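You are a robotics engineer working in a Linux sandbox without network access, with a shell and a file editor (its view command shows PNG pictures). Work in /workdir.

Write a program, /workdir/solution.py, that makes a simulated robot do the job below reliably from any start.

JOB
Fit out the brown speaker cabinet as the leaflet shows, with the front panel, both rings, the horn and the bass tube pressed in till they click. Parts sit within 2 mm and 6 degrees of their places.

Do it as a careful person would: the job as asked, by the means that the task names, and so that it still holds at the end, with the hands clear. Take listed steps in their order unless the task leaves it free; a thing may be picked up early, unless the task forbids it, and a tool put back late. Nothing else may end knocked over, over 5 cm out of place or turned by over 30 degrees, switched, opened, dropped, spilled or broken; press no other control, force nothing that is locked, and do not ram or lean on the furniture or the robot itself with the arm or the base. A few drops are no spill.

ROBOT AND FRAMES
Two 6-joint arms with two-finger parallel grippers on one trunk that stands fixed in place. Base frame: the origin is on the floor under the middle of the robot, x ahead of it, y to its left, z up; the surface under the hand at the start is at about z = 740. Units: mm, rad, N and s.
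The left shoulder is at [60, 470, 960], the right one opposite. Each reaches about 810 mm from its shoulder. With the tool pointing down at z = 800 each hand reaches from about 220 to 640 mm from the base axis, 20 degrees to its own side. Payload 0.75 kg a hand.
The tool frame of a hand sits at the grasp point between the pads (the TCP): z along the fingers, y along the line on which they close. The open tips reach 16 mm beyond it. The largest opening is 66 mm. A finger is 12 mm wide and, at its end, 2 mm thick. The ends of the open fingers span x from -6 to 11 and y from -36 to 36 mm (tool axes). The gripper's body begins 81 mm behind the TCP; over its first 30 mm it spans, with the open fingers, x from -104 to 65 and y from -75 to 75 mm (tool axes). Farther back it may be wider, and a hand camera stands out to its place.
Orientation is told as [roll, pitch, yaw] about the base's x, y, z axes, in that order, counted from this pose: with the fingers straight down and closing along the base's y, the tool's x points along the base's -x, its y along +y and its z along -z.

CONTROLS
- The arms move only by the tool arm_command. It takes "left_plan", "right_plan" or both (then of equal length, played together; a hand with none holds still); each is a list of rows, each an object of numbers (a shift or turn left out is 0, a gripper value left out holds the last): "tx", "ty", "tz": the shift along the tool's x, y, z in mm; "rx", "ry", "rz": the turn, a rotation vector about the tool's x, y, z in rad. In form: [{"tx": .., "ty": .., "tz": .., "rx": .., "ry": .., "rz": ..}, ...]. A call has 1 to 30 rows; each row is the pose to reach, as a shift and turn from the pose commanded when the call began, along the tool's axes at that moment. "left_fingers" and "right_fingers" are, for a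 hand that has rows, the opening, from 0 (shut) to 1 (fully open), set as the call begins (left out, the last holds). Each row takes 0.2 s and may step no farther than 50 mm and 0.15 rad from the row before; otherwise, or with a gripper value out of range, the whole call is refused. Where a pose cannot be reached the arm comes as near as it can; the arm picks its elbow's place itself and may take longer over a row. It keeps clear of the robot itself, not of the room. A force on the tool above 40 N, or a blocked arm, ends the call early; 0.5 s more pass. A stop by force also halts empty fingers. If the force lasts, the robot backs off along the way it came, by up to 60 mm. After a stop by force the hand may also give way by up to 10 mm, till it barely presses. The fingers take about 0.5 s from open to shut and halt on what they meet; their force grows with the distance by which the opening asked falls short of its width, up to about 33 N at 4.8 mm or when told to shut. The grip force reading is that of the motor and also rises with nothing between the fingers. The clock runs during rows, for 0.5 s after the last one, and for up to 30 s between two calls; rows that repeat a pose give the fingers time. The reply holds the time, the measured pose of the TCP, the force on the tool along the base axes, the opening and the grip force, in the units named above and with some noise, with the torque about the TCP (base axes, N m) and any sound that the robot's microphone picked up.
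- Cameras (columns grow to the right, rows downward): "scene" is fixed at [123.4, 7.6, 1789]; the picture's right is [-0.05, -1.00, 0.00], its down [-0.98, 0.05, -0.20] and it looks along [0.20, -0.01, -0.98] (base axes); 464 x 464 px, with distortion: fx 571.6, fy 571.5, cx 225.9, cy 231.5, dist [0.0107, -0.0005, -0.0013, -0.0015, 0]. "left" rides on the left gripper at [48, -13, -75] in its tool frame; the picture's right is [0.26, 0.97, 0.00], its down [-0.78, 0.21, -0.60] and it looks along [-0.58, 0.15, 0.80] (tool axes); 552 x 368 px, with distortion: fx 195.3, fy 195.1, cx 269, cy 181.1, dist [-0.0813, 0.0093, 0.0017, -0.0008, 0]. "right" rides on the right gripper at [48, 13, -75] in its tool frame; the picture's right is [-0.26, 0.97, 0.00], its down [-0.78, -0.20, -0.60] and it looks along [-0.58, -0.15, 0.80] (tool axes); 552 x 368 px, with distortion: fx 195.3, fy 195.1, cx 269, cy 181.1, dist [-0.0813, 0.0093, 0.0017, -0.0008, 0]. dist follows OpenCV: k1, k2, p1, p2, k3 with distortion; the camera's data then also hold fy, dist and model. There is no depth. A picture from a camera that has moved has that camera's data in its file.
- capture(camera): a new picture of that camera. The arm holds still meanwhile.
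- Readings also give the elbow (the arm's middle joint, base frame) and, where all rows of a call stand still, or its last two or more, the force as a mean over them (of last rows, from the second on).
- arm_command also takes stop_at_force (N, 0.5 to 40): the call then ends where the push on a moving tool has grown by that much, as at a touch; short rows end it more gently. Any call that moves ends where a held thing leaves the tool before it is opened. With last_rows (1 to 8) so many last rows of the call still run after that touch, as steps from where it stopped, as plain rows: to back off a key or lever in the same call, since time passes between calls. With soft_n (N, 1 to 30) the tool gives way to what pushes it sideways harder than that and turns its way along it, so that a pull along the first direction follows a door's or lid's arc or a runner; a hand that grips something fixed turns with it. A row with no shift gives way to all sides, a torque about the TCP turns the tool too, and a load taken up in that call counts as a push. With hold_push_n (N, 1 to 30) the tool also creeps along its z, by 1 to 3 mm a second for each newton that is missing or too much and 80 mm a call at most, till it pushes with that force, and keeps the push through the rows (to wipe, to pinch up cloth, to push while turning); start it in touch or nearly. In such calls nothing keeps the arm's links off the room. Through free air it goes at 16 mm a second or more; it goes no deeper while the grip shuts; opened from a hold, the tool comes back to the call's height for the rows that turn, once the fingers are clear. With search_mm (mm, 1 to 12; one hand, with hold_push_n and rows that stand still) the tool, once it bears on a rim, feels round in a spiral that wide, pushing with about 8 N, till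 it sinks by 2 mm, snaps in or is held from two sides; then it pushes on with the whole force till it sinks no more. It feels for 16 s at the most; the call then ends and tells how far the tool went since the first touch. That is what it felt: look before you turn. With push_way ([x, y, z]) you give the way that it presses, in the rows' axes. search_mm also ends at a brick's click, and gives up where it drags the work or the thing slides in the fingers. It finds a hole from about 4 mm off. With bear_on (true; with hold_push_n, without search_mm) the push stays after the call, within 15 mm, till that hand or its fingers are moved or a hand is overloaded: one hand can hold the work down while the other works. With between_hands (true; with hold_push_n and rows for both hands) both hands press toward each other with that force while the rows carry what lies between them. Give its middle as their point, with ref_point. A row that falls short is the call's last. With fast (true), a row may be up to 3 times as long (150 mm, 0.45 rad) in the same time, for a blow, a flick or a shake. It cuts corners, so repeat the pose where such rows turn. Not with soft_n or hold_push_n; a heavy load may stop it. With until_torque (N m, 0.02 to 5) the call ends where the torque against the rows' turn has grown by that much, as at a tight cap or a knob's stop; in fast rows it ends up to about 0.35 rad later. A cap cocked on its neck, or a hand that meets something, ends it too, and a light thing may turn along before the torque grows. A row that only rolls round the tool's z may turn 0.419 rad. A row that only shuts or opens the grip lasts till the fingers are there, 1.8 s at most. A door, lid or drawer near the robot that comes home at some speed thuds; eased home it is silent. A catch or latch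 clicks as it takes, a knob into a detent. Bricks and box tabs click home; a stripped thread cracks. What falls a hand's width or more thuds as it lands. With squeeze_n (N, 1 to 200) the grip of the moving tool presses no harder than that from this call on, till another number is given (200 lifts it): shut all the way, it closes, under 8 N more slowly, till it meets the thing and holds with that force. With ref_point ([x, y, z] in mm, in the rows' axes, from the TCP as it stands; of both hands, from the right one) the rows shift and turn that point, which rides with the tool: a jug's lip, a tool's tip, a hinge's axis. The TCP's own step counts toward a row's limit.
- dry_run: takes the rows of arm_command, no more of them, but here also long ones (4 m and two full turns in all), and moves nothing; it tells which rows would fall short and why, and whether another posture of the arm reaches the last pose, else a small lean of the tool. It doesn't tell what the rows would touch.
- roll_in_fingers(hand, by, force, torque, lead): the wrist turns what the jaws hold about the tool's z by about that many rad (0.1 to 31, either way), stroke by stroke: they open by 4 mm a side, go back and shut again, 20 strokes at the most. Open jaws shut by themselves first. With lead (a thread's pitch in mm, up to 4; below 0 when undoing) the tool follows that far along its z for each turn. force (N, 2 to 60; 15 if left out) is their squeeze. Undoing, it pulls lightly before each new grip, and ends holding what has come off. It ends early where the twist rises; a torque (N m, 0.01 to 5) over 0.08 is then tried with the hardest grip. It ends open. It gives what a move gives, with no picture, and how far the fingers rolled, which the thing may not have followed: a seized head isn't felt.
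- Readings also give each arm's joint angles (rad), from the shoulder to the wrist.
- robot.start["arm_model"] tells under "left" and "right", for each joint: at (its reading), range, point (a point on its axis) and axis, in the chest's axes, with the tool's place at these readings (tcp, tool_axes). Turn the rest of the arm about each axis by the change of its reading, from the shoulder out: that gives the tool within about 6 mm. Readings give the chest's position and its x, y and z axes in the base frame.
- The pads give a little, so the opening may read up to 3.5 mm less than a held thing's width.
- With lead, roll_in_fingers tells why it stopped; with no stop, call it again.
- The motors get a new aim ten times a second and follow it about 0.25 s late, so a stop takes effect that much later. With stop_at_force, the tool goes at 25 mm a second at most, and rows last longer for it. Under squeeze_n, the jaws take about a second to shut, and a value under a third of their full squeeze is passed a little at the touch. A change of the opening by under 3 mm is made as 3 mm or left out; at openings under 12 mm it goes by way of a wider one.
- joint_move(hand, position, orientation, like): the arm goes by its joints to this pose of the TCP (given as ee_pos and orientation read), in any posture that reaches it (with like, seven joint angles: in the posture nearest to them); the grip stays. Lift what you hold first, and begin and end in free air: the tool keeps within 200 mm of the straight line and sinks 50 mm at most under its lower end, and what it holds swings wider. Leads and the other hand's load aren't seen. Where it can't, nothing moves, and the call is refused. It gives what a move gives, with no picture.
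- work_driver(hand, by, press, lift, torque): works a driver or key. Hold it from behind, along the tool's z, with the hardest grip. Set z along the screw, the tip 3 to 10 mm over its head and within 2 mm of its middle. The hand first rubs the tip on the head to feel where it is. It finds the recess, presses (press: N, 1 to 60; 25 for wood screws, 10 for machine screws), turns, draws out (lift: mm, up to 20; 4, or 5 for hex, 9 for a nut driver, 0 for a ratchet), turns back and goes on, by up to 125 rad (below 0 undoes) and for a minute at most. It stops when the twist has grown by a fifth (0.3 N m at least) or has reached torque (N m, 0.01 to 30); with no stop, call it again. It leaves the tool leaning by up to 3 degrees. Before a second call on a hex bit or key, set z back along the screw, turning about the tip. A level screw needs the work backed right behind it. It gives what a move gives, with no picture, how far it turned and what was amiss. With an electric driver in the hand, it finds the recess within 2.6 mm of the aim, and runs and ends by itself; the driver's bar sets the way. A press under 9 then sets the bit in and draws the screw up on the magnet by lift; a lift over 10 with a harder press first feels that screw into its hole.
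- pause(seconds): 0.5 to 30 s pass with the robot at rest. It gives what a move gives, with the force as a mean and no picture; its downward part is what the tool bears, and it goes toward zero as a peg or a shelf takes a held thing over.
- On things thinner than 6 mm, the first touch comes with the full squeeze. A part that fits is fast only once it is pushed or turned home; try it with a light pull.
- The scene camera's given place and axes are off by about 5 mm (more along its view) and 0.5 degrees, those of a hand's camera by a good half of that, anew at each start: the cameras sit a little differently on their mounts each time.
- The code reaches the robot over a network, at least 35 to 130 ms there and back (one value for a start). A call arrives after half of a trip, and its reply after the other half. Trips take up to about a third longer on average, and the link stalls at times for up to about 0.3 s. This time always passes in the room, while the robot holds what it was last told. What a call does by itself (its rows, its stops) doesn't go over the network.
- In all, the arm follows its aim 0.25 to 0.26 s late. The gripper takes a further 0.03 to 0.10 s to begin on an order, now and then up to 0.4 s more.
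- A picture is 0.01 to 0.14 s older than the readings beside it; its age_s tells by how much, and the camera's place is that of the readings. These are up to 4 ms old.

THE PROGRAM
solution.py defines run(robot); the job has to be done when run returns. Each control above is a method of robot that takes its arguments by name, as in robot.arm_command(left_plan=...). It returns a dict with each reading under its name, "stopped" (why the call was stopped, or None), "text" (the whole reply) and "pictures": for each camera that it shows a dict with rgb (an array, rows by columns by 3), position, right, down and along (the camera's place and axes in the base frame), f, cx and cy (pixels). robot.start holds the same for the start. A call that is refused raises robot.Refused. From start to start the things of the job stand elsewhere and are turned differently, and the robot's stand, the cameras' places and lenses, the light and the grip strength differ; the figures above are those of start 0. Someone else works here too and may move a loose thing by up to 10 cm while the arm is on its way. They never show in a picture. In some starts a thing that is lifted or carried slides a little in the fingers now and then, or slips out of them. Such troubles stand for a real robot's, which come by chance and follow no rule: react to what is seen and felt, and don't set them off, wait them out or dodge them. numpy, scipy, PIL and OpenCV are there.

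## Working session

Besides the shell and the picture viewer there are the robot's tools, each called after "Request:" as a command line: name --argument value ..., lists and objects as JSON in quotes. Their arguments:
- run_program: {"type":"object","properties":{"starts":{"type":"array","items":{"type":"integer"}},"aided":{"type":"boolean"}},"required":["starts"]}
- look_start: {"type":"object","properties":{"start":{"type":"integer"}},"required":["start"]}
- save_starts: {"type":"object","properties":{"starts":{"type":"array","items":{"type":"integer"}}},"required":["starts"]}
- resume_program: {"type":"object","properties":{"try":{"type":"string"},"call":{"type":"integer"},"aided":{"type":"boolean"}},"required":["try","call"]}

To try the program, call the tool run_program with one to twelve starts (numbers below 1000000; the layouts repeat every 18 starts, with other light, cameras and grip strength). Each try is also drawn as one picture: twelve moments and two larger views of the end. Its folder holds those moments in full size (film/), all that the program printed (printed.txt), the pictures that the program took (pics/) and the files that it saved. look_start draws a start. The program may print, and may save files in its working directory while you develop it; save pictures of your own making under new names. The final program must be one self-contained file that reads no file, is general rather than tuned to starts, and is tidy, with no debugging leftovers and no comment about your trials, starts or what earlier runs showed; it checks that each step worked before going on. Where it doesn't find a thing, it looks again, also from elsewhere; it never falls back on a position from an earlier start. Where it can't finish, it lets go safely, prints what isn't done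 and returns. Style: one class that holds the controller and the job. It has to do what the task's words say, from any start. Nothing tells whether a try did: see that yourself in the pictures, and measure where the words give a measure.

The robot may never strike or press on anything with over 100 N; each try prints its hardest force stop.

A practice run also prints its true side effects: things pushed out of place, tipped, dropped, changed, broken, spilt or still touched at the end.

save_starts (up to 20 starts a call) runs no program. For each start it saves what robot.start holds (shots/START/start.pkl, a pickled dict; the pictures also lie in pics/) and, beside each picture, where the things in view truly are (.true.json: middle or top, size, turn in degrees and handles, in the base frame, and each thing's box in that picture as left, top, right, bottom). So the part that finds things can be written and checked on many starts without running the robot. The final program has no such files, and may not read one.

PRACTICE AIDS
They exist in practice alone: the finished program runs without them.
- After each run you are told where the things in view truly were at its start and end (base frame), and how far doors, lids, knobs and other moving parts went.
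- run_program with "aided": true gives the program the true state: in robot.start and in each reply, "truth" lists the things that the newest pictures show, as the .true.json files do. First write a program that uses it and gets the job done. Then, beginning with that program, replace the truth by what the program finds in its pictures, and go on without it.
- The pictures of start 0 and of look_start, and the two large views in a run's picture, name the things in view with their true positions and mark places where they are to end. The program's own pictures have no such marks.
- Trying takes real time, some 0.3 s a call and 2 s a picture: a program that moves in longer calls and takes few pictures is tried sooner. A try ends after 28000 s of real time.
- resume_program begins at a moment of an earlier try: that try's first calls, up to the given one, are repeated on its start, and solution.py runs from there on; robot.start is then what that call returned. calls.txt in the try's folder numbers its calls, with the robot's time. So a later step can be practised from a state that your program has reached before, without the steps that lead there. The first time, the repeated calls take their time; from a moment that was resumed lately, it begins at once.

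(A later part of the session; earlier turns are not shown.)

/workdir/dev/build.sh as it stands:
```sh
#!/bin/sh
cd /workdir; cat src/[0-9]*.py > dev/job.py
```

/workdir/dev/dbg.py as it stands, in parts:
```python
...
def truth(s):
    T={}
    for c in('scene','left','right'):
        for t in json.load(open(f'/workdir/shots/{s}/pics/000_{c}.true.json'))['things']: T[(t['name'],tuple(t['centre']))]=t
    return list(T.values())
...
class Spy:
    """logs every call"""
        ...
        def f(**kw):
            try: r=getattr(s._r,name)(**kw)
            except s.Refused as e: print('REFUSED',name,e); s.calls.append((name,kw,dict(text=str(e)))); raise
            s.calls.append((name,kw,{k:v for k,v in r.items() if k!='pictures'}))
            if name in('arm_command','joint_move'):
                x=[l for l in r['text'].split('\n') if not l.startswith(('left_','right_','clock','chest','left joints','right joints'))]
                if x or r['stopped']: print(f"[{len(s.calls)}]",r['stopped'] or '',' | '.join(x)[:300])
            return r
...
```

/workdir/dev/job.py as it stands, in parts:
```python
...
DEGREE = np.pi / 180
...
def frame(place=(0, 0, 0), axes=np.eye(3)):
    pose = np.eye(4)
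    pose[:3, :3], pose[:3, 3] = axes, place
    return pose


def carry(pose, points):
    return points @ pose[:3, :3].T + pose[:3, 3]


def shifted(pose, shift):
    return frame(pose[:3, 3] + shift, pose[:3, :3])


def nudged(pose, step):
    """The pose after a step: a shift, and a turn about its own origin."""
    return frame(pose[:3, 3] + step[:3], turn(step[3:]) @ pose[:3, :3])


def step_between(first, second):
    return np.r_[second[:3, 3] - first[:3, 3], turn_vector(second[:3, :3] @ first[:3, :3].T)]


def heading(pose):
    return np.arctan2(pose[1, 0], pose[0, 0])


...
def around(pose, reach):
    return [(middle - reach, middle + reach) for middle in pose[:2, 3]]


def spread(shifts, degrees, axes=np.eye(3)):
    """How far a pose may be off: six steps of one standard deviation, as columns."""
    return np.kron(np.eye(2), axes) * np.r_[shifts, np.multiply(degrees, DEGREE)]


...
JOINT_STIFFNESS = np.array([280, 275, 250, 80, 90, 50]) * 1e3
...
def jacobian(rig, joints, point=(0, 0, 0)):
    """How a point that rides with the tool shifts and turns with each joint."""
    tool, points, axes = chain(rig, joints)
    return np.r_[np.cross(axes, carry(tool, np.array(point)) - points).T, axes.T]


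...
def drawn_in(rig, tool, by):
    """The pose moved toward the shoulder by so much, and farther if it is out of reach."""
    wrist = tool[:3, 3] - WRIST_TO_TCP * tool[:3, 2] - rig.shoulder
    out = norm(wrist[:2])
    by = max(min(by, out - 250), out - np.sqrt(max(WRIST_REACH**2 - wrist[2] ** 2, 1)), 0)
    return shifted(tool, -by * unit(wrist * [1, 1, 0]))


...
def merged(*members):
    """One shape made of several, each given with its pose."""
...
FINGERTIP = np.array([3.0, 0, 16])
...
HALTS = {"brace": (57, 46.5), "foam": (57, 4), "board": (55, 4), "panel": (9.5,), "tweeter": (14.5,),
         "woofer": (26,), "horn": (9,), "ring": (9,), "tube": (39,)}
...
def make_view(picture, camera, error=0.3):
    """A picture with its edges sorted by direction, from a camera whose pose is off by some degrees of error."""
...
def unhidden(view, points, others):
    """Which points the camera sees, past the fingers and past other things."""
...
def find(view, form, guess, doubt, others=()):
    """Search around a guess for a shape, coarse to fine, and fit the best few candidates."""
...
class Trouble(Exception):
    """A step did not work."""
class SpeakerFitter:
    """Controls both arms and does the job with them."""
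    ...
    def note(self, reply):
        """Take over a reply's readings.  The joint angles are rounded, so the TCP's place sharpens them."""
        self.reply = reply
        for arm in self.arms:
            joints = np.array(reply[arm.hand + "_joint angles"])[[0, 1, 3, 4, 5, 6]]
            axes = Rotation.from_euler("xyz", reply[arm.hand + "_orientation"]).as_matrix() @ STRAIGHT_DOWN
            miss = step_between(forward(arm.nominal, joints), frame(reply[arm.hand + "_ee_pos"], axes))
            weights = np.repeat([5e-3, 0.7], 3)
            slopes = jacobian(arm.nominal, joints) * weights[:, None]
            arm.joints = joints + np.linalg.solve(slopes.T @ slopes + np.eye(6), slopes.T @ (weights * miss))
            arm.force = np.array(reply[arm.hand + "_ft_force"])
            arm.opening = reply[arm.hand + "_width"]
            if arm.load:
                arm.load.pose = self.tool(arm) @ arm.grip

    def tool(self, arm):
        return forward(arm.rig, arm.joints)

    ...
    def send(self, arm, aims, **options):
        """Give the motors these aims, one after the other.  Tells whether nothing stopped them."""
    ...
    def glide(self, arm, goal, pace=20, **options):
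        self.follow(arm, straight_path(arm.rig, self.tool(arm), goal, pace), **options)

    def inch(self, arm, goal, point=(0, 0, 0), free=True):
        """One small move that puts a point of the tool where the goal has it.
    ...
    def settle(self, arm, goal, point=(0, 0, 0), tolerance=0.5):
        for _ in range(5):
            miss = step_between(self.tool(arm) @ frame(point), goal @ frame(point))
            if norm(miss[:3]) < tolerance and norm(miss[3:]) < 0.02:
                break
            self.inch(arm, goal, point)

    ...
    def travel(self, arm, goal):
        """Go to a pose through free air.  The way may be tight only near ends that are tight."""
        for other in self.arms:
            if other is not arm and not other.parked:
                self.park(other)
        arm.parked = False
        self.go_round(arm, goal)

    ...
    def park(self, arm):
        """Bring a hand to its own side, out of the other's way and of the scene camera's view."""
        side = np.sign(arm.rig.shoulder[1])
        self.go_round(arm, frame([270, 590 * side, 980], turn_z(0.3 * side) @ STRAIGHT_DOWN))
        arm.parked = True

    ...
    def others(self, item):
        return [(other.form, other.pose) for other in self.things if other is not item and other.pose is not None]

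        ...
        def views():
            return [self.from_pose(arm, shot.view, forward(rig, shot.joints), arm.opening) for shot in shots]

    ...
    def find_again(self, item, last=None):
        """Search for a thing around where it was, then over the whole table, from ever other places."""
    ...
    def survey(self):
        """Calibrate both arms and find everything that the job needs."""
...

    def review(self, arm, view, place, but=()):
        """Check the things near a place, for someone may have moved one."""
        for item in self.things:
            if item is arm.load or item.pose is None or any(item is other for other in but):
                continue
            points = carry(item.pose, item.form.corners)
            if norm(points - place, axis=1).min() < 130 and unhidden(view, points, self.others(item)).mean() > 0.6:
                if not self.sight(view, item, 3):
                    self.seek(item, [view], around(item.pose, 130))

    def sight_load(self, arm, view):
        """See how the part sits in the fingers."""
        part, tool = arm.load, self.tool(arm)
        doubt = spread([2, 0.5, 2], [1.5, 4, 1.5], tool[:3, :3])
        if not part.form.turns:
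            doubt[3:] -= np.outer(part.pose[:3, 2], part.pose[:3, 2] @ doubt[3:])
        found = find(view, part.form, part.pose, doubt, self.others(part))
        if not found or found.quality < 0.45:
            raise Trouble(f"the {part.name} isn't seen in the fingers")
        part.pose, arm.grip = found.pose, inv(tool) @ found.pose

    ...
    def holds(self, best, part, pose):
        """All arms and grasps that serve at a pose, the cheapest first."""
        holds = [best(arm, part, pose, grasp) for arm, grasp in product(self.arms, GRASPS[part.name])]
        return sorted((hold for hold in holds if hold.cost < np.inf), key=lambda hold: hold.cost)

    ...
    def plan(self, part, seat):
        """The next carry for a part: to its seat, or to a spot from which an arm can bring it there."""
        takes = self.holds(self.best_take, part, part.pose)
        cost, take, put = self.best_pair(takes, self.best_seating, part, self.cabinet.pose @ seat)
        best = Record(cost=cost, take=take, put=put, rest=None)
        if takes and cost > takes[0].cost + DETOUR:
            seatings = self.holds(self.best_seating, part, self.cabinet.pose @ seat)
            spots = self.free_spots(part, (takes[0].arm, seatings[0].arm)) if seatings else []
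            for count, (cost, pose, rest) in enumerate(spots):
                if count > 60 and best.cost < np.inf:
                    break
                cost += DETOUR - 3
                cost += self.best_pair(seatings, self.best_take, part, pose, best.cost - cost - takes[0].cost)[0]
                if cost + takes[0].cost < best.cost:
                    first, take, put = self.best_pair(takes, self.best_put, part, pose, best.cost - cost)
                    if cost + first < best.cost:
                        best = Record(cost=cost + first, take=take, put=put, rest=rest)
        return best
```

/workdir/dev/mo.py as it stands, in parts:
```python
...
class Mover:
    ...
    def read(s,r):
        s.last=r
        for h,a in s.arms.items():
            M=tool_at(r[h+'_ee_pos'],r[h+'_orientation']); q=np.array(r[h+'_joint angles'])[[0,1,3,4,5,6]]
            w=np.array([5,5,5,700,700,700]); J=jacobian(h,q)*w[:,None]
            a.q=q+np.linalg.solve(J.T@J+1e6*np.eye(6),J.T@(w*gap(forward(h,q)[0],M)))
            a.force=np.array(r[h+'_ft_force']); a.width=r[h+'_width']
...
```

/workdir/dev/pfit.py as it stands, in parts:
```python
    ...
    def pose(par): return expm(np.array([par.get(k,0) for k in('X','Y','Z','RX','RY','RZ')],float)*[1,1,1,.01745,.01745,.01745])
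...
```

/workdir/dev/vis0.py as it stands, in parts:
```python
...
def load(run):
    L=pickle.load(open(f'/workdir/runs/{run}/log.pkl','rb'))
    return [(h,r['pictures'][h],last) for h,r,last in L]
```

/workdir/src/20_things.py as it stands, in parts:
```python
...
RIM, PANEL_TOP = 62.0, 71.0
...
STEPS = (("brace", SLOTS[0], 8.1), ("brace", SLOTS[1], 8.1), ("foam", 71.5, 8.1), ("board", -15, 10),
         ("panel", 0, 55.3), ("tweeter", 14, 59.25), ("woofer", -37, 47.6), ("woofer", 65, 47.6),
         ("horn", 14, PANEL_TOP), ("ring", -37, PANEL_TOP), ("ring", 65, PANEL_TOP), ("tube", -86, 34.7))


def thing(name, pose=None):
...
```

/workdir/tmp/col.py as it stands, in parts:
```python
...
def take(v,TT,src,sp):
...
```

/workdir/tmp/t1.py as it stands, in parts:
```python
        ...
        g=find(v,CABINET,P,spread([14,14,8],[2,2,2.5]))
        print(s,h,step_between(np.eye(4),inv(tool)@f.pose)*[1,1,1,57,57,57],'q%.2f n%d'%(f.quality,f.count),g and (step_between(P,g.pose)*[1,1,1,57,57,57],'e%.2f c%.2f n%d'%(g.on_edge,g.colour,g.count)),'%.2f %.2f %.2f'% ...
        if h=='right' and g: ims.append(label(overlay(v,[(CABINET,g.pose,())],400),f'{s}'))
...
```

```bash
cd /workdir; cat dev/dbg.py dev/t_plan.py dev/t_why.py dev/meas.py; cat solution.py; ls runs shots | head -80
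```

```text
import pickle,json,glob,time
from job import *
np.set_printoptions(precision=2,suppress=True,linewidth=200)
def campose(c): return frame(c['position'],Rotation.from_matrix(np.c_[c['right'],c['down'],c['along']]).as_matrix())
def toolof(r,h): return frame(r[h+'_ee_pos'],Rotation.from_euler('xyz',r[h+'_orientation']).as_matrix()@STRAIGHT_DOWN)
def overlay(view,items,size=560,pad=14,whole=False):
    """items: (form,pose,others)"""
    D=[]
    for form,pose,others in items:
        e,p=features(view,form,pose,others); D.append(project(view,carry(pose,e[:,:3]))[0])
    A=np.vstack(D)
    if whole or not len(A): lo=np.zeros(2); hi=np.array(view.image.shape[1::-1])
    else: lo=A.min(0)-pad;hi=A.max(0)+pad
    sc=size/max(hi-lo); M=np.array([[sc,0,-lo[0]*sc],[0,sc,-lo[1]*sc]])
    im=cv2.warpAffine((255*np.clip(view.image[:,:,::-1]/235.,0,1)**.7).astype(np.uint8),M,(size,size),flags=cv2.INTER_CUBIC)
    for d,col in zip(D,[(0,255,0),(255,0,255),(255,255,0),(0,0,255),(0,160,255)]*9):
        for u in d: cv2.circle(im,tuple(np.round((u-lo)*sc*16).astype(int)),12,col,-1,cv2.LINE_AA,4)
    return im
def label(im,t): cv2.putText(im,t,(4,14),0,.45,(0,0,0),3); cv2.putText(im,t,(4,14),0,.45,(0,255,255),1); return im
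def sheet(ims,cols,f='/workdir/tmp/a.png'):
    ims=list(ims)
    while len(ims)%cols: ims.append(np.zeros_like(ims[0]))
    cv2.imwrite(f,np.vstack([np.hstack(ims[i:i+cols]) for i in range(0,len(ims),cols)]))
def truth(s):
    T={}
    for c in('scene','left','right'):
        for t in json.load(open(f'/workdir/shots/{s}/pics/000_{c}.true.json'))['things']: T[(t['name'],tuple(t['centre']))]=t
    return list(T.values())
def start(s): return pickle.load(open(f'/workdir/shots/{s}/start.pkl','rb'))
class Spy:
    """logs every call"""
    def __init__(s,robot): s._r=robot; s.start=robot.start; s.Refused=robot.Refused; s.calls=[]
    def __getattr__(s,name):
        def f(**kw):
            try: r=getattr(s._r,name)(**kw)
            except s.Refused as e: print('REFUSED',name,e); s.calls.append((name,kw,dict(text=str(e)))); raise
            s.calls.append((name,kw,{k:v for k,v in r.items() if k!='pictures'}))
            if name in('arm_command','joint_move'):
                x=[l for l in r['text'].split('\n') if not l.startswith(('left_','right_','clock','chest','left joints','right joints'))]
                if x or r['stopped']: print(f"[{len(s.calls)}]",r['stopped'] or '',' | '.join(x)[:300])
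            return r
        return f
LYING=frame([0,0,13.6],turn_y(84*DEGREE))@frame([0,0,-22])
def true_things(T):
    """(name,pose) in my frames; board/tube heading ambiguous"""
    out=[]
    for t in T:
        n=t['name']; key={'brown speaker cabinet':'cabinet','green crossover board':'board','foam block':'foam','cabinet brace':'brace','woofer':'woofer','tweeter':'tweeter','grey front panel':'panel','silver trim ring':'ring','red tweeter horn':'horn','black bass tube':'tube','speaker leaflet':'leaflet','brace stand':'stand'}.get(n)
        if not key: continue
        P=frame([*t['centre'][:2],740],turn_z((t['yaw']+90)*DEGREE))
        if key=='brace': P=shifted(P,5*Z)
        if key=='leaflet': P=P@frame([-64.6,0,0])
        if key=='tube': P=P@frame(axes=turn_z(np.pi))@LYING
        out.append((key,P))
    return out
def scene_view(s,pic=None):
    pic=pic or start(s)['pictures']['scene']; v=make_view(pic,campose(pic)); C=dict(true_things(truth(s)))['cabinet']
    f=find(v,FORMS['cabinet'],C,spread([9,9,5],[.3,.3,.7])); v.camera=C@inv(frame(f.pose[:3,3],turn_z(heading(f.pose))))@v.camera; return v

def layout(s,_c={}):
    """all true things of a layout, merged over the saved starts"""
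    T={}
    for k in [k for k in list(range(18))+list(range(100,139)) if k%18==s%18]:
        for t in truth(k):
            if not any(n==t['name'] and norm(np.subtract(c,t['centre']))<5 for n,c in T): T[(t['name'],tuple(t['centre']))]=t
    return list(T.values())
from dbg import *
import sys
from multiprocessing import Pool
class Fake: pass
def make(s):
    r=Fake(); r.start=start(s); d=SpeakerFitter(r); T=true_things(layout(s)); D=dict(T)
    d.cabinet.pose=D['cabinet']; d.leaflet.pose=D.get('leaflet',frame([*{6:(655,-90),9:(610,-110),16:(655,-50),17:(555,-90)}.get(s,(0,0)),740]))
    d.things+=[thing(n,p) for n,p in T if n not in('cabinet','leaflet')]
    d.edge=[t['centre'][0] for t in layout(s) if 'heat' in t['name']][0]-132
    for a in d.arms: a.calibrated=True
    return d
def job(s):
    d=make(s); out=[]
    for name,u,z in STEPS:
        seat=frame((u,0,z)); t0=time.time(); parts=[t for t in d.things if t.name==name]
        plans=[d.plan(p,seat) for p in parts]; k=np.argmin([p.cost for p in plans]); part,p=parts[k],plans[k]; txt=name[:2]
        for leg in range(3):
            if p.cost==np.inf: txt+=' FAIL'; break
            tl=lambda P: np.arccos(-(P@p.take.grasp.tool)[2,2].clip(-1,1))/DEGREE
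            txt+=f" {p.take.arm.hand[0]}{(str(round(tl(p.take.pose)))+'/' if name=='tube' else '')}{tl(p.put.pose):.0f}:{p.cost:.0f}"+(f'd{p.put.drop}' if p.put.drop>3 else '')
            if p.rest is None: break
            part.pose=p.put.pose; p=d.plan(part,seat)
        d.things=[t for t in d.things if t is not part]; d.cabinet.form=merged((d.cabinet.form,frame()),(part.form,seat)); out.append(txt+(f" ({time.time()-t0:.0f}s)" if time.time()-t0>5 else ''))
    return f"{s:2d} "+'|'.join(out)
if __name__=='__main__':
    with Pool(2) as P:
        for r in P.imap(job,[int(a) for a in sys.argv[1:]] or range(18)): print(r,flush=True)
from t_plan import *
def why(d,part,pose,seated):
    rows=[]
    for arm,g in product(d.arms,GRASPS[part.name]):
        for P in alike(part.form,pose):
            tool=P@g.tool; st=strain(arm.rig,tool,HALTS[part.name][0]+15 if seated else 25)
            if st==np.inf: continue
            f,b=hand_points(round(g.leaving if seated else g.taking)); dr=DROPS.get(part.name,(0,))[-1]*seated*Z
            pts=[carry(tool,b),carry(tool,f[f[:,2]>12])+dr,carry(tool,f[f[:,2]<=12])+dr]; r=[d.room_for(p,[part]) for p in pts]
            k=np.argmin(np.subtract(r,[4,.5,1])); who=min([(gap(t.form,t.pose,pts[k]),t.name) for t in d.things if t is not part]+[(d.room_at_back(pts[k]),'back'),(pts[k][:,2].min()-740,'table')])[1]
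            rows.append((min(np.subtract(r,[4,.5,1])),arm.hand,round(np.arccos(-tool[2,2].clip(-1,1))/DEGREE),np.round(r,1),who))
    rows.sort(key=lambda r:-r[0]); return len(rows),[r[1:] for r in rows[:2]]
for s,k in ((1,1),(3,1),(6,1),(7,1),(8,1),(9,1),(1,5),(10,7),(6,8),(15,11),(17,11)):
    d=make(s)
    for name,u,z in STEPS[:k]:
        part=min([t for t in d.things if t.name==name],key=lambda t:t.pose[0,3]); d.things=[t for t in d.things if t is not part]; d.cabinet.form=merged((d.cabinet.form,frame()),(part.form,frame((u,0,z))))
    name,u,z=STEPS[k]; part=[t for t in d.things if t.name==name][0]
    print(s,name,part.pose[:2,3],round(heading(part.pose)/DEGREE),'leaflet',d.leaflet.pose[:2,3],'\n  take',why(d,part,part.pose,False))
from dbg import *
def views(run='016_start3'):
    L=pickle.load(open(f'/workdir/runs/{run}/log.pkl','rb')); out=[]
    for s in L['shots']:
        if s['hand']=='scene': continue
        rig=L['rig'][s['hand']]; tool=forward(rig,s['joints']); v=make_view(s['pic'],tool@rig.mount); v.blockers=[(finger_shape(round(s['opening'],1),s['hand']),tool)]; v.tag=s['tag']; v.hand=s['hand']; v.rgb=s['pic']['rgb']; out.append(v)
    return out
def crop(v,pt,r,size=400,dots=()):
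    """re-render as an upright pinhole view centred on pt"""
    eye=v.camera[:3,3]; w=unit(pt-eye); u=unit(np.cross(w,Z)); d=np.cross(w,u); g=np.linspace(-r,r,size)
    P=pt+g[None,:,None]*u+g[:,None,None]*d
    im=cv2.remap(v.image[:,:,::-1].copy(),project(v,P)[0].astype(np.float32),None,cv2.INTER_CUBIC)
    im=(255*np.clip(im/225.,0,1)**.6).astype(np.uint8)
    for D,col in zip(dots,[(0,255,0),(255,0,255),(255,255,0)]*5):
        Q=D-eye; Q=Q*norm(pt-eye)/(Q@w)[:,None]; 
        for x,y in np.c_[Q@u,Q@d]: cv2.circle(im,(int((x+r)/(2*r)*(size-1)*16),int((y+r)/(2*r)*(size-1)*16)),10,col,-1,cv2.LINE_AA,4)
    return label(im,'%d deg %d'%(np.arcsin(-w[2])/DEGREE,norm(pt-eye)))
POS=dict(woofer=(380,-250,16,34),tweeter=(289,-254,12,24),board=(363,205,10,36),block=(299,267,18,40),brace=(485,229,28,48),ring=(295,81,5,36),horn=(468,134,7,27),tube=(295,178,14,32),stand=(508,232,14,55),panel=(395,-135,8,110))
def mfit(V,model,par,pose0,fixed=(),others=(),reaches=(3,2,1.5,1.5),show=None,vsd=.25):
    par=dict(X=0,Y=0,Z=0,RX=0,RY=0,RZ=0)|par; names=[k for k in par if k not in fixed]; x0=np.array([par[k] for k in names],float); sh=np.zeros((len(V),3))
    par={k:v+(0 if k in fixed else .013+.003*i) for i,(k,v) in enumerate(par.items())}
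    pose=lambda p: nudged(pose0,np.array([p[k] for k in('X','Y','Z','RX','RY','RZ')])*[1,1,1,DEGREE,DEGREE,DEGREE])
    def out(p,eye):
        s,e,r=model(Record(**p))[:3]; return Record(edges=e,rods=r)
    for reach in reaches:
        A=[];b=[];N=[];dots=[]; form=shape(*model(Record(**par))[:3])
        for i,v in enumerate(V):
            P=shifted(pose(par),sh[i]); eye=carry(inv(P),v.camera[:3,3]); E,num=outline(form,eye); ok=in_sight(v,form,P,E[:,:3],others); k=np.nonzero(ok)[0]
            px,_,n=project_edges(v,carry(P,E[k,:3]),E[k,3:]@P[:3,:3].T); D=px[:,None]-px
            cr=((norm(D,axis=2)<5)&(np.abs((D*n).sum(2))<1.8)&(num[k][:,None]>num[k])&(np.abs(n@n.T)>.8)).any(1) if len(k) else np.zeros(0,bool)
            k,px,n=k[~cr],px[~cr],n[~cr]; dots.append(carry(P,E[k,:3]))
            if len(k)<3: continue
            d,f=edge_offsets(v,px,n,reach); k,px,n,d=k[f],px[f],n[f],d[f]; J=np.zeros((len(k),len(names)+3*len(V)))
            for j,q in enumerate(names):
                p2=dict(par); p2[q]+=1e-3; E2=outline(out(p2,eye),eye)[0]
                if len(E2)!=len(E): p2[q]-=2e-3; E2=2*E-outline(out(p2,eye),eye)[0]; p2=par
                J[:,j]=((project(v,carry(shifted(pose(p2),sh[i]),E2[k,:3]))[0]-px)*n).sum(1)/1e-3
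            for j in range(3): J[:,len(names)+3*i+j]=((project(v,carry(P,E[k,:3])+.01*np.eye(3)[j])[0]-px)*n).sum(1)/.01
            A.append(J);b.append(d);N.append(num[k])
        A=np.vstack(A);b=np.concatenate(b);N=np.concatenate(N);x=np.zeros(A.shape[1]); cur=np.r_[np.array([par[k] for k in names])-x0,sh.ravel()]; pr=np.r_[[.05]*len(names),[1/vsd**2]*sh.size]
        for it in range(10):
            r=b-A@x; w=1/(1+(r/(reach*.3))**2)**2; H=A.T@(w[:,None]*A)+np.diag(pr); x=np.linalg.solve(H,A.T@(w*b)-pr*cur)
        for q,d in zip(names,x): par[q]+=d
        sh+=x[len(names):].reshape(-1,3)
    sd=np.sqrt(np.diag(inv(H)))*.5
    print(', '.join(f'{q}={par[q]:.2f}'+(f'±{s:.1f}' if s>.15 else '') for q,s in zip(names,sd)),'| view rms %.2f'%sh.std())
    print('   '+' '.join(f'{k}:{(N==k).sum()}/{np.median(np.abs(r[N==k])):.2f}' for k in np.unique(N)))
    return par,pose(par),dots
import sys,os,pickle; sys.path.insert(0,'/workdir/dev')
from dbg import *
class Dev(SpeakerFitter):
    shots=[]; tag=''
    def snapshot(s,cam):
        p=super().snapshot(cam); arm=s.arms[cam=='left']; s.shots.append(dict(tag=s.tag,hand=cam,pic=p,joints=arm.joints,opening=arm.opening)); return p
def run(robot):
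    k=int(os.getcwd().split('start')[-1])%18; T=truth(k); d=Dev(Spy(robot))
    for t in T:
        P=frame([*t['centre'][:2],740],turn_z(t['yaw']*DEGREE)); a,b,c=t['size']
        if 'speaker cab' in t['name']: d.cabinet.pose=C0=P@frame(axes=turn_z(np.pi/2))
        elif 'speaker leaf' in t['name']: d.leaflet.pose=P@frame(axes=turn_z(np.pi/2))@frame([-63,0,0])
        else:
            if 'tube' in t['name']: a=b=46
            d.things.append(Record(name=t['name'],pose=P,form=shape([block((-a/2,a/2),(-b/2,b/2),(0,t['foot_top_z'][1]-740))])))
    try:
        for arm in d.arms: d.take_control(arm)
        v=d.look_from_above(); f=search(v,FORMS['cabinet'],frame(),((230,700),(-500,400)),count=2)[0]; off=(C0-f.pose)[:3,3]; print(off,f.quality)
        for arm in d.arms:
            d.tag='cal'
            for attempt in range(3):
                try: d.calibrate(arm); break
                except Trouble as e:
                    print(e); f=search(d.look_from_above(),FORMS['cabinet'],frame(),((230,700),(-500,400)),count=2)[0]; d.cabinet.pose=frame([*(f.pose[:3,3]+off)[:2],740],turn_z(heading(f.pose)))
            print(arm.hand,'ok',d.reply['clock'])
        d.look_from_above()
    finally:
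        pickle.dump(dict(shots=d.shots,rig={a.hand:a.rig for a in d.arms},cabinet=d.cabinet.pose),open('log.pkl','wb'))
runs:
002_start1
003_start0
004_start1
005_start1
006_start10
007_start1
008_start1
009_start1
010_start1
011_start1
012_start3
013_start2
014_start3
015_start3
016_start3
017_start22
017_start23
017_start24
017_start25
017_start26
017_start27

shots:
0
1
10
100
101
102
103
104
105
106
107
108
109
11
110
111
112
113
114
115
116
117
118
119
12
120
121
122
123
124
125
126
127
128
129
13
130
131
132
133
134
135
136
137
138
14
15
16
17
2
27
3
4
5
6
7
```

View /workdir/start0/pics/000_right.png

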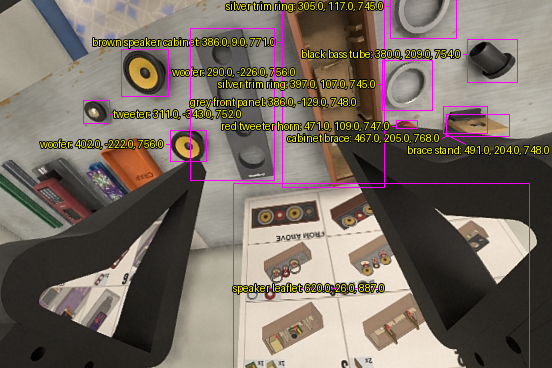

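```bash
cd /workdir; ls tmp | head -50; python3 - <<'E'
import json
T=json.load(open('start0/pics/000_scene.true.json')) if __import__('os').path.exists('start0/pics/000_scene.true.json') else json.load(open('shots/0/pics/000_scene.true.json'))
for t in T['things']: print({k:v for k,v in t.items() if k!='box'})
print([k for k in T])
E
```

```text
a.png
b.png
c2.py
c3.py
c4.py
cab1.py
cabposes.pkl
cabposes10.pkl
col.pkl
col.py
dyn.py
f1.py
f2.py
g.py
j1.pkl
j1.py
k1.py
k2.py
k3.py
k4.py
k5.py
kin.py
lf.py
m.py
mont.py
p1.py
p2.py
p3.py
poses10.pkl
r1.py
r2.py
s1.py
s2.py
s3.py
s4.py
scenes0.png
scenes1.png
sfm10.pkl
t1.py
v1.py
{'name': 'brown speaker cabinet', 'centre': [386.0, 9.0, 771.0], 'size': [76.0, 232.0, 62.0], 'yaw': -84.0, 'tilt': 0, 'foot_top_z': [740.0, 802.0]}
{'name': 'green crossover board', 'centre': [288.0, 217.0, 751.0], 'size': [36.0, 46.0, 22.0], 'yaw': -8.0, 'tilt': 0, 'foot_top_z': [740.0, 762.0]}
{'name': 'foam block', 'centre': [556.0, 309.0, 758.0], 'size': [48.0, 38.0, 36.0], 'yaw': 2.0, 'tilt': 0, 'foot_top_z': [740.0, 776.0]}
{'name': 'cabinet brace', 'centre': [467.0, 205.0, 768.0], 'size': [59.0, 6.0, 47.0], 'yaw': -94.0, 'tilt': 0, 'foot_top_z': [745.0, 792.0]}
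{'name': 'cabinet brace', 'centre': [515.0, 202.0, 768.0], 'size': [59.0, 6.0, 47.0], 'yaw': -94.0, 'tilt': 0, 'foot_top_z': [745.0, 792.0]}
{'name': 'woofer', 'centre': [290.0, -226.0, 756.0], 'size': [52.0, 52.0, 31.0], 'yaw': -108.0, 'tilt': 0, 'foot_top_z': [740.0, 771.0]}
{'name': 'woofer', 'centre': [402.0, -222.0, 756.0], 'size': [52.0, 52.0, 31.0], 'yaw': 99.0, 'tilt': 0, 'foot_top_z': [740.0, 771.0]}
{'name': 'tweeter', 'centre': [311.0, -343.0, 752.0], 'size': [32.0, 32.0, 23.0], 'yaw': -127.0, 'tilt': 0, 'foot_top_z': [740.0, 763.0]}
{'name': 'grey front panel', 'centre': [386.0, -129.0, 748.0], 'size': [59.0, 215.0, 16.0], 'yaw': -94.0, 'tilt': 0, 'foot_top_z': [740.0, 756.0]}
{'name': 'silver trim ring', 'centre': [305.0, 117.0, 745.0], 'size': [59.0, 57.0, 10.0], 'yaw': -148.0, 'tilt': 0, 'foot_top_z': [740.0, 750.0]}
{'name': 'silver trim ring', 'centre': [397.0, 107.0, 745.0], 'size': [59.0, 57.0, 10.0], 'yaw': -86.0, 'tilt': 0, 'foot_top_z': [740.0, 750.0]}
{'name': 'red tweeter horn', 'centre': [471.0, 109.0, 747.0], 'size': [39.0, 39.0, 14.0], 'yaw': -95.0, 'tilt': 0, 'foot_top_z': [740.0, 754.0]}
{'name': 'black bass tube', 'centre': [380.0, 209.0, 754.0], 'size': [32.0, 30.0, 44.0], 'yaw': 141.0, 'tilt': 84, 'foot_top_z': [736.0, 771.0]}
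{'name': 'speaker leaflet', 'centre': [620.0, 26.0, 887.0], 'size': [420.0, 126.0, 293.0], 'yaw': -93.0, 'tilt': 0, 'foot_top_z': [740.0, 1033.0]}
{'name': 'black heat sink', 'centre': [375.0, 395.0, 758.0], 'size': [26.0, 34.0, 36.0], 'yaw': -82.0, 'tilt': 0, 'foot_top_z': [740.0, 776.0]}
{'name': 'brace stand', 'centre': [491.0, 204.0, 748.0], 'size': [48.0, 76.0, 16.0], 'yaw': -94.0, 'tilt': 0, 'foot_top_z': [740.0, 756.0]}
['time_s', 'things']
```

```bash
cd /workdir; cat > src/70_handling.py <<'E'

    # ------------------------------------------------------------ handling

    def holder(self, part):
        return next((arm for arm in self.arms if arm.load is part), None)

    def hover(self, arm, tool, rise):
        self.travel(arm, drawn_in(arm.rig, shifted(tool, rise * Z), 0))

    def rise(self, arm, by):
        self.glide(arm, drawn_in(arm.rig, shifted(self.tool(arm), by * Z), 0), 12)

    def spot(self, arm, item, slack):
        """Look at a thing that should be near by, and give the view.  If it has gone, find it and start anew."""
        view = self.look(arm)
        if not self.sight(view, item, slack):
            if not self.seek(item, [view], around(item.pose, 140)):
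                self.find_again(item, item.pose)
            raise Trouble(f"the {item.name} wasn't where it had been seen")
        return view

    def lower(self, arm, goal, step, point=(0, 0, 0)):
        """Go down to a pose in small steps.  Gives how far above it the hand was held up."""
        def above():
            return (carry(self.tool(arm), np.array(point)) - carry(goal, np.array(point)))[2]

        stalls = 0
        while above() > 0.5 and stalls < 2:
            before = above()
            self.inch(arm, shifted(goal, max(before - step, -0.3) * Z), point, free=False)
            stalls = stalls + 1 if before - above() < 0.35 * min(step, before) else 0
        return above()

    def press(self, arm, point, most):
        """Push straight down at a point of the tool, harder and harder, till it clicks.  Tells whether it did."""
        clicks = self.clicks
        for force in np.arange(8, most + 1, 6):
            levers = -jacobian(arm.rig, arm.joints, point)[2]
            aim = arm.joints + arm.sag + force * levers / JOINT_STIFFNESS + arm.play * np.tanh(levers / 100)
            if not self.send(arm, np.linspace(arm.aim, aim, 3)[[1, 2, 2]]) or self.clicks > clicks:
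                break
        self.send(arm, np.linspace(arm.aim, arm.joints + arm.sag, 3)[1:])
        return self.clicks > clicks

    def pick(self, part, take):
        """Take a part off the table and see that it is in the fingers."""
        arm, grasp, turned = take.arm, take.grasp, inv(part.pose) @ take.pose

        def goal(height=0):
            return shifted(part.pose @ turned @ grasp.tool, height * Z)

        self.hover(arm, goal(), 65)
        self.set_fingers(arm, grasp.taking)
        self.review(arm, self.spot(arm, part, 5), part)
        self.glide(arm, goal(20))
        self.spot(arm, part, 2)
        self.settle(arm, goal(16), FINGERTIP, 1)
        self.lower(arm, goal(), 6, FINGERTIP)
        self.settle(arm, goal(), FINGERTIP)
        self.set_fingers(arm, 0, grasp.squeeze)
        if not -5 < arm.opening - grasp.width < 2.5:
            self.set_fingers(arm, grasp.taking)
            raise Trouble(f"the fingers missed the {part.name}")
        off = step_between(inv(grasp.tool), inv(self.tool(arm)) @ part.pose @ turned)
        arm.load, arm.grasp, arm.grip = part, grasp, nudged(inv(grasp.tool), off * [1, 0, 1, 0, 1, 0])
        self.rise(arm, 25)
        self.sight_load(arm, self.look(arm))

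    def let_go(self, arm):
        arm.load = None
        self.set_fingers(arm, arm.grasp.leaving)

    def set_down(self, part, plan):
        """Put the load on a free spot of the table."""
        arm = plan.put.arm
        self.hover(arm, plan.put.pose @ inv(arm.grip), 45)
        view = self.look(arm)
        self.sight_load(arm, view)
        self.review(arm, view, part)
        goal = plan.put.pose @ inv(arm.grip)
        self.glide(arm, shifted(goal, 10 * Z))
        self.settle(arm, shifted(goal, 7 * Z), arm.grip[:3, 3], 1)
        self.lower(arm, shifted(goal, -3 * Z), 2.5, arm.grip[:3, 3])
        self.let_go(arm)
        part.pose, part.rest = plan.spot, plan.rest
        self.rise(arm, 45)
        self.spot(arm, part, 4)

    def line_up(self, arm, seat, height):
        """Hold the load so high over its seat, by what the camera sees of both."""
        for _ in range(4):
            self.settle(arm, shifted(self.cabinet.pose @ seat, height * Z) @ inv(arm.grip), arm.grip[:3, 3], 0.3)
            self.sight_load(arm, self.spot(arm, self.cabinet, 1.5))
            miss = step_between(arm.load.pose, shifted(self.cabinet.pose @ seat, height * Z))
            if norm(miss[:2]) < 0.5 and norm(miss[3:]) < 0.02:
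                break

    def insert(self, part, put):
        """Bring the load down into its seat, press it home if it must click, and let go."""
        arm, seat, halts = put.arm, inv(self.cabinet.pose) @ put.pose, HALTS[part.name]

        def goal(height):
            return shifted(self.cabinet.pose @ seat, height * Z) @ inv(arm.grip)

        self.hover(arm, goal(halts[0]), 22)
        self.sight_load(arm, self.spot(arm, self.cabinet, 5))
        self.glide(arm, goal(halts[0] + 3))
        for height, below in zip(halts, [*halts[1:], 0]):
            if height > put.drop:
                self.line_up(arm, seat, height)
                left = self.lower(arm, goal(max(below, put.drop)), 3, arm.grip[:3, 3])
        if part.name in CLICKING:
            part.clicked = self.press(arm, arm.grip[:3, 3], 32)
        self.let_go(arm)
        self.rise(arm, 35 + max(RIM - seat[2, 3] - part.form.high[2], 0))
        part.pose = self.cabinet.pose @ seat
        view = self.spot(arm, self.cabinet, 2)
        found = find(view, part.form, self.cabinet.pose @ seat, spread([1.5, 1.5, 3], [2, 2, 2 * (part.form.turns > 0)]), self.others(part))
        self.things = [item for item in self.things if item is not part]
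        self.cabinet.form = merged((self.cabinet.form, frame()), (part.form, seat))
        return found
E
cat > src/80_job.py <<'E'

    # ------------------------------------------------------------ the job

    def keep_trying(self, count, action, *arguments):
        for left in reversed(range(count)):
            try:
                return action(*arguments)
            except Trouble as trouble:
                if not left:
                    raise
                print(f"Trying again: {trouble}.")

    def carry_once(self, name, seat):
        """Bring a part of this name one carry nearer to its seat.  Tells whether it is in it."""
        parts = [item for item in self.things if item.name == name]
        plans = [(self.plan(part, seat), part) for part in parts if self.holder(part) or not any(map(self.holder, parts))]
        plan, part = min(plans, key=lambda pair: pair[0].cost)
        if plan.cost == np.inf:
            raise Trouble(f"no way is found to bring the {name} to its place")
        if not self.holder(part):
            self.pick(part, plan.take)
        if plan.rest is None:
            self.insert(part, plan.put)
        else:
            self.set_down(part, plan)
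        return plan.rest is None

    def fit_part(self, name, u, z):
        for _ in range(4):
            if self.keep_trying(4, self.carry_once, name, frame((u, 0, z))):
                return
        raise Trouble(f"the {name} can't be brought to its place")

    def work(self):
        self.survey()
        for step in STEPS:
            self.fit_part(*step)
        for arm in self.arms:
            self.park(arm)


def run(robot):
    SpeakerFitter(robot).work()
E
python3 - <<'E'
import re
p='/workdir/src/60_plan.py'; s=open(p).read()
s=s.replace('''        takes = self.holds(self.best_take, part, part.pose)
''','''        arm = self.holder(part)
        takes = [Record(arm=arm, grasp=arm.grasp, cost=0)] if arm else self.holds(self.best_take, part, part.pose)
''')
s=s.replace("take=take, put=put, rest=rest)\n        return best","take=take, put=put, rest=rest, spot=pose)\n        return best\n")
open(p,'w').write(s)
p='/workdir/src/50_sight.py'; s=open(p).read()
a=s.index('    def review('); b=s.index('    def sight_load')
s=s[:a]+'''    def review(self, arm, view, part):
        """Check the things around a part, for someone may have moved one."""
        for item in self.things:
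            points = carry(item.pose, item.form.corners)
            if item is not part and norm(points - part.pose[:3, 3], axis=1).min() < 130:
                if unhidden(view, points, self.others(item)).mean() > 0.6 and not self.sight(view, item, 3):
                    self.seek(item, [view], around(item.pose, 130))

'''+s[b:]
open(p,'w').write(s)
p='/workdir/src/20_things.py'; s=open(p).read()
s=s.replace('''("tube", -86, 34.7))
''','''("tube", -86, 34.7))
CLICKING = "panel", "horn", "ring", "tube"
''')
open(p,'w').write(s)
E
cat > dev/harness.py <<'E'
"""Development wrapper: logs, saves state for resume, saves annotated views."""
import os,sys,pickle,time,traceback,json
from dbg import *
import job
CFG=json.load(open('/workdir/tmp/cfg.json'))
KEY={'brown speaker cabinet':'cabinet','green crossover board':'board','foam block':'foam','cabinet brace':'brace','woofer':'woofer','tweeter':'tweeter','grey front panel':'panel','silver trim ring':'ring','red tweeter horn':'horn','black bass tube':'tube','brace stand':'stand'}
def f1(v): return '['+' '.join('%.1f'%x for x in v)+']'
def st(v): return f1(v[:3])+f1(np.array(v[3:])/DEGREE)
class Dev(SpeakerFitter):
    base=0; npic=0; depth=0
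    def n(s): return s.base+len(s.robot.calls)
    def say(s,*a): print(f"{s.n():4d} {s.reply['clock']:5.0f}s",*a,flush=True)
    def save(s,tag):
        d={k:v for k,v in vars(s).items() if k not in('robot','base')}; d['reply']={k:v for k,v in d['reply'].items() if k!='pictures'}
        pickle.dump(d,open(f'state_{s.n()}.pkl','wb')); s.say('STATE',tag,'real %.0f cpu %.0f'%(time.time()-T0,time.process_time()))
    def snapshot(s,arm):
        r=s.robot.capture(camera=arm.hand); v=make_view(r['pictures'][arm.hand],np.eye(4)); v.n=s.n(); v.truth=r.get('truth'); s.npic+=1
        np.save(f'v{v.n}.npy',r['pictures'][arm.hand]['rgb']); return v
    def look(s,arm):
        v=super().look(arm)
        pickle.dump(dict(hand=arm.hand,camera=v.camera,lens=v.lens,dist=v.distortion,tool=s.tool(arm),opening=arm.opening,joints=arm.joints,
            things=[(t.name,t.pose) for t in s.things],load=arm.load and arm.load.name,seated=getattr(s,'done',0),truth=v.truth),open(f'v{v.n}.pkl','wb')); return v
    def tru(s,view,item):
        if not getattr(view,'truth',None) or item.pose is None: return ''
        T=view.truth['things'] if isinstance(view.truth,dict) else view.truth
        c=[t for t in T if KEY.get(t['name'])==item.name]
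        if not c: return ''
        t=min(c,key=lambda t:norm(np.subtract(t['centre'],item.pose[:3,3]))); return f"T{f1(t['centre'])} y{t['yaw']} t{t['tilt']} z{t['foot_top_z']}"
    def sight(s,view,item,slack):
        b=item.pose; ok=super().sight(view,item,slack); f=LAST[0]
        if not ok or not s.depth or norm((item.pose-b)[:3,3])>4: s.say('  sight',item.name,'' if ok else 'FAIL',f and 'q%.2f n%d'%(f.quality,f.count),st(step_between(b,item.pose)),s.tru(view,item))
        return ok
    def review(s,*a):
        s.depth+=1
        try: super().review(*a)
        finally: s.depth-=1
    def sight_load(s,arm,view):
        b=arm.grip
        try: super().sight_load(arm,view)
        finally: f=LAST[0]; s.say('  load',f and 'q%.2f n%d'%(f.quality,f.count),'chg',st(step_between(b,arm.grip)),'w%.1f'%arm.opening,s.tru(view,arm.load))
    def seek(s,item,views,*a):
        ok=super().seek(item,views,*a); s.say('  seek',item.name,len(views),ok and f1([*item.pose[:2,3],heading(item.pose@inv(item.rest))/DEGREE])); return ok
    def calibrate(s,arm):
        r=super().calibrate(arm); s.say('calibrated',arm.hand,f1(s.cabinet.pose[:3,3]),f1(s.leaflet.pose[:3,3])); return r
    def plan(s,part,seat):
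        t=time.process_time(); p=super().plan(part,seat)
        s.say('plan',part.name,'%.1f'%p.cost,*([p.take.arm.hand,'w%.0f'%p.take.grasp.width,'tilt %.0f'%(np.arccos(-(p.put.pose@p.put.grasp.tool)[2,2].clip(-1,1))/DEGREE),'drop',p.put.drop,'seat' if p.rest is None else 'relay '+f1(p.spot[:2,3])] if p.cost<np.inf else []),'(%.0fs)'%(time.process_time()-t)); return p
    def lower(s,arm,goal,step,point=(0,0,0)):
        n=s.n(); r=super().lower(arm,goal,step,point); s.say('  lower left %.1f'%r,'calls',s.n()-n,'miss',st(step_between(s.tool(arm)@frame(point),goal@frame(point))),'F',f1(arm.force)); return r
    def press(s,arm,point,most):
        b=s.tool(arm)@frame(point); n=len(s.robot.calls); r=super().press(arm,point,most)
        s.say('  press',r,st(step_between(b,s.tool(arm)@frame(point))),' '.join(f1(c[2][arm.hand+'_ft_force'])+'z%.1f'%c[2][arm.hand+'_ee_pos'][2] for c in s.robot.calls[n:])); return r
    def set_fingers(s,arm,opening,*a):
        super().set_fingers(arm,opening,*a)
        if not opening: s.say('  shut w%.1f'%arm.opening,s.reply[arm.hand+'_gripper_force'])
    def insert(s,part,put):
        seat=inv(s.cabinet.pose)@put.pose; f=super().insert(part,put)
        s.say('  seated',f and 'q%.2f n%d '%(f.quality,f.count)+st(step_between(seat,inv(s.cabinet.pose)@f.pose)))
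    def work(s):
        if not hasattr(s,'done'): s.survey(); s.done=0; s.say('edge',s.edge)
        while s.done<min(len(STEPS),CFG.get('until',99)):
            s.save(f'{s.done} {STEPS[s.done][0]}'); s.fit_part(*STEPS[s.done]); s.done+=1
        s.save('end')
        for arm in s.arms: s.park(arm)
LAST=[None]; _find=job.find
def find_(*a,**k): LAST[0]=_find(*a,**k); return LAST[0]
job.find=find_
def run(robot):
    global T0; T0=time.time(); spy=Spy(robot)
    if CFG.get('state'):
        d=Dev.__new__(Dev); vars(d).update(pickle.load(open(CFG['state'],'rb'))); d.robot=spy; d.base=int(CFG['state'].split('_')[-1][:-4])
    else: d=Dev(spy)
    spy.base=d.base
    try: d.work()
    except Exception: traceback.print_exc(file=sys.stdout)
    pickle.dump(spy.calls,open('calls.pkl','wb')); d.say('pictures',d.npic,'real %.0f cpu %.0f'%(time.time()-T0,time.process_time()))
E
sed -i 's/print(f"\[{len(s.calls)}\]"/print(f"[{len(s.calls)+s.base}]"/; s/s.calls=\[\]$/s.calls=[]; s.base=0/' dev/dbg.py
cat > solution.py <<'E'
import sys; sys.path.insert(0,'/workdir/dev')
from harness import run
E
echo '{"until":1}' > tmp/cfg.json; sh dev/build.sh; cd dev; python3 -c "import harness"; grep -n "base" dbg.py
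```

```text
32:    def __init__(s,robot): s._r=robot; s.start=robot.start; s.Refused=robot.Refused; s.calls=[]; s.base=0
40:                if x or r['stopped']: print(f"[{len(s.calls)+s.base}]",r['stopped'] or '',' | '.join(x)[:300])
```

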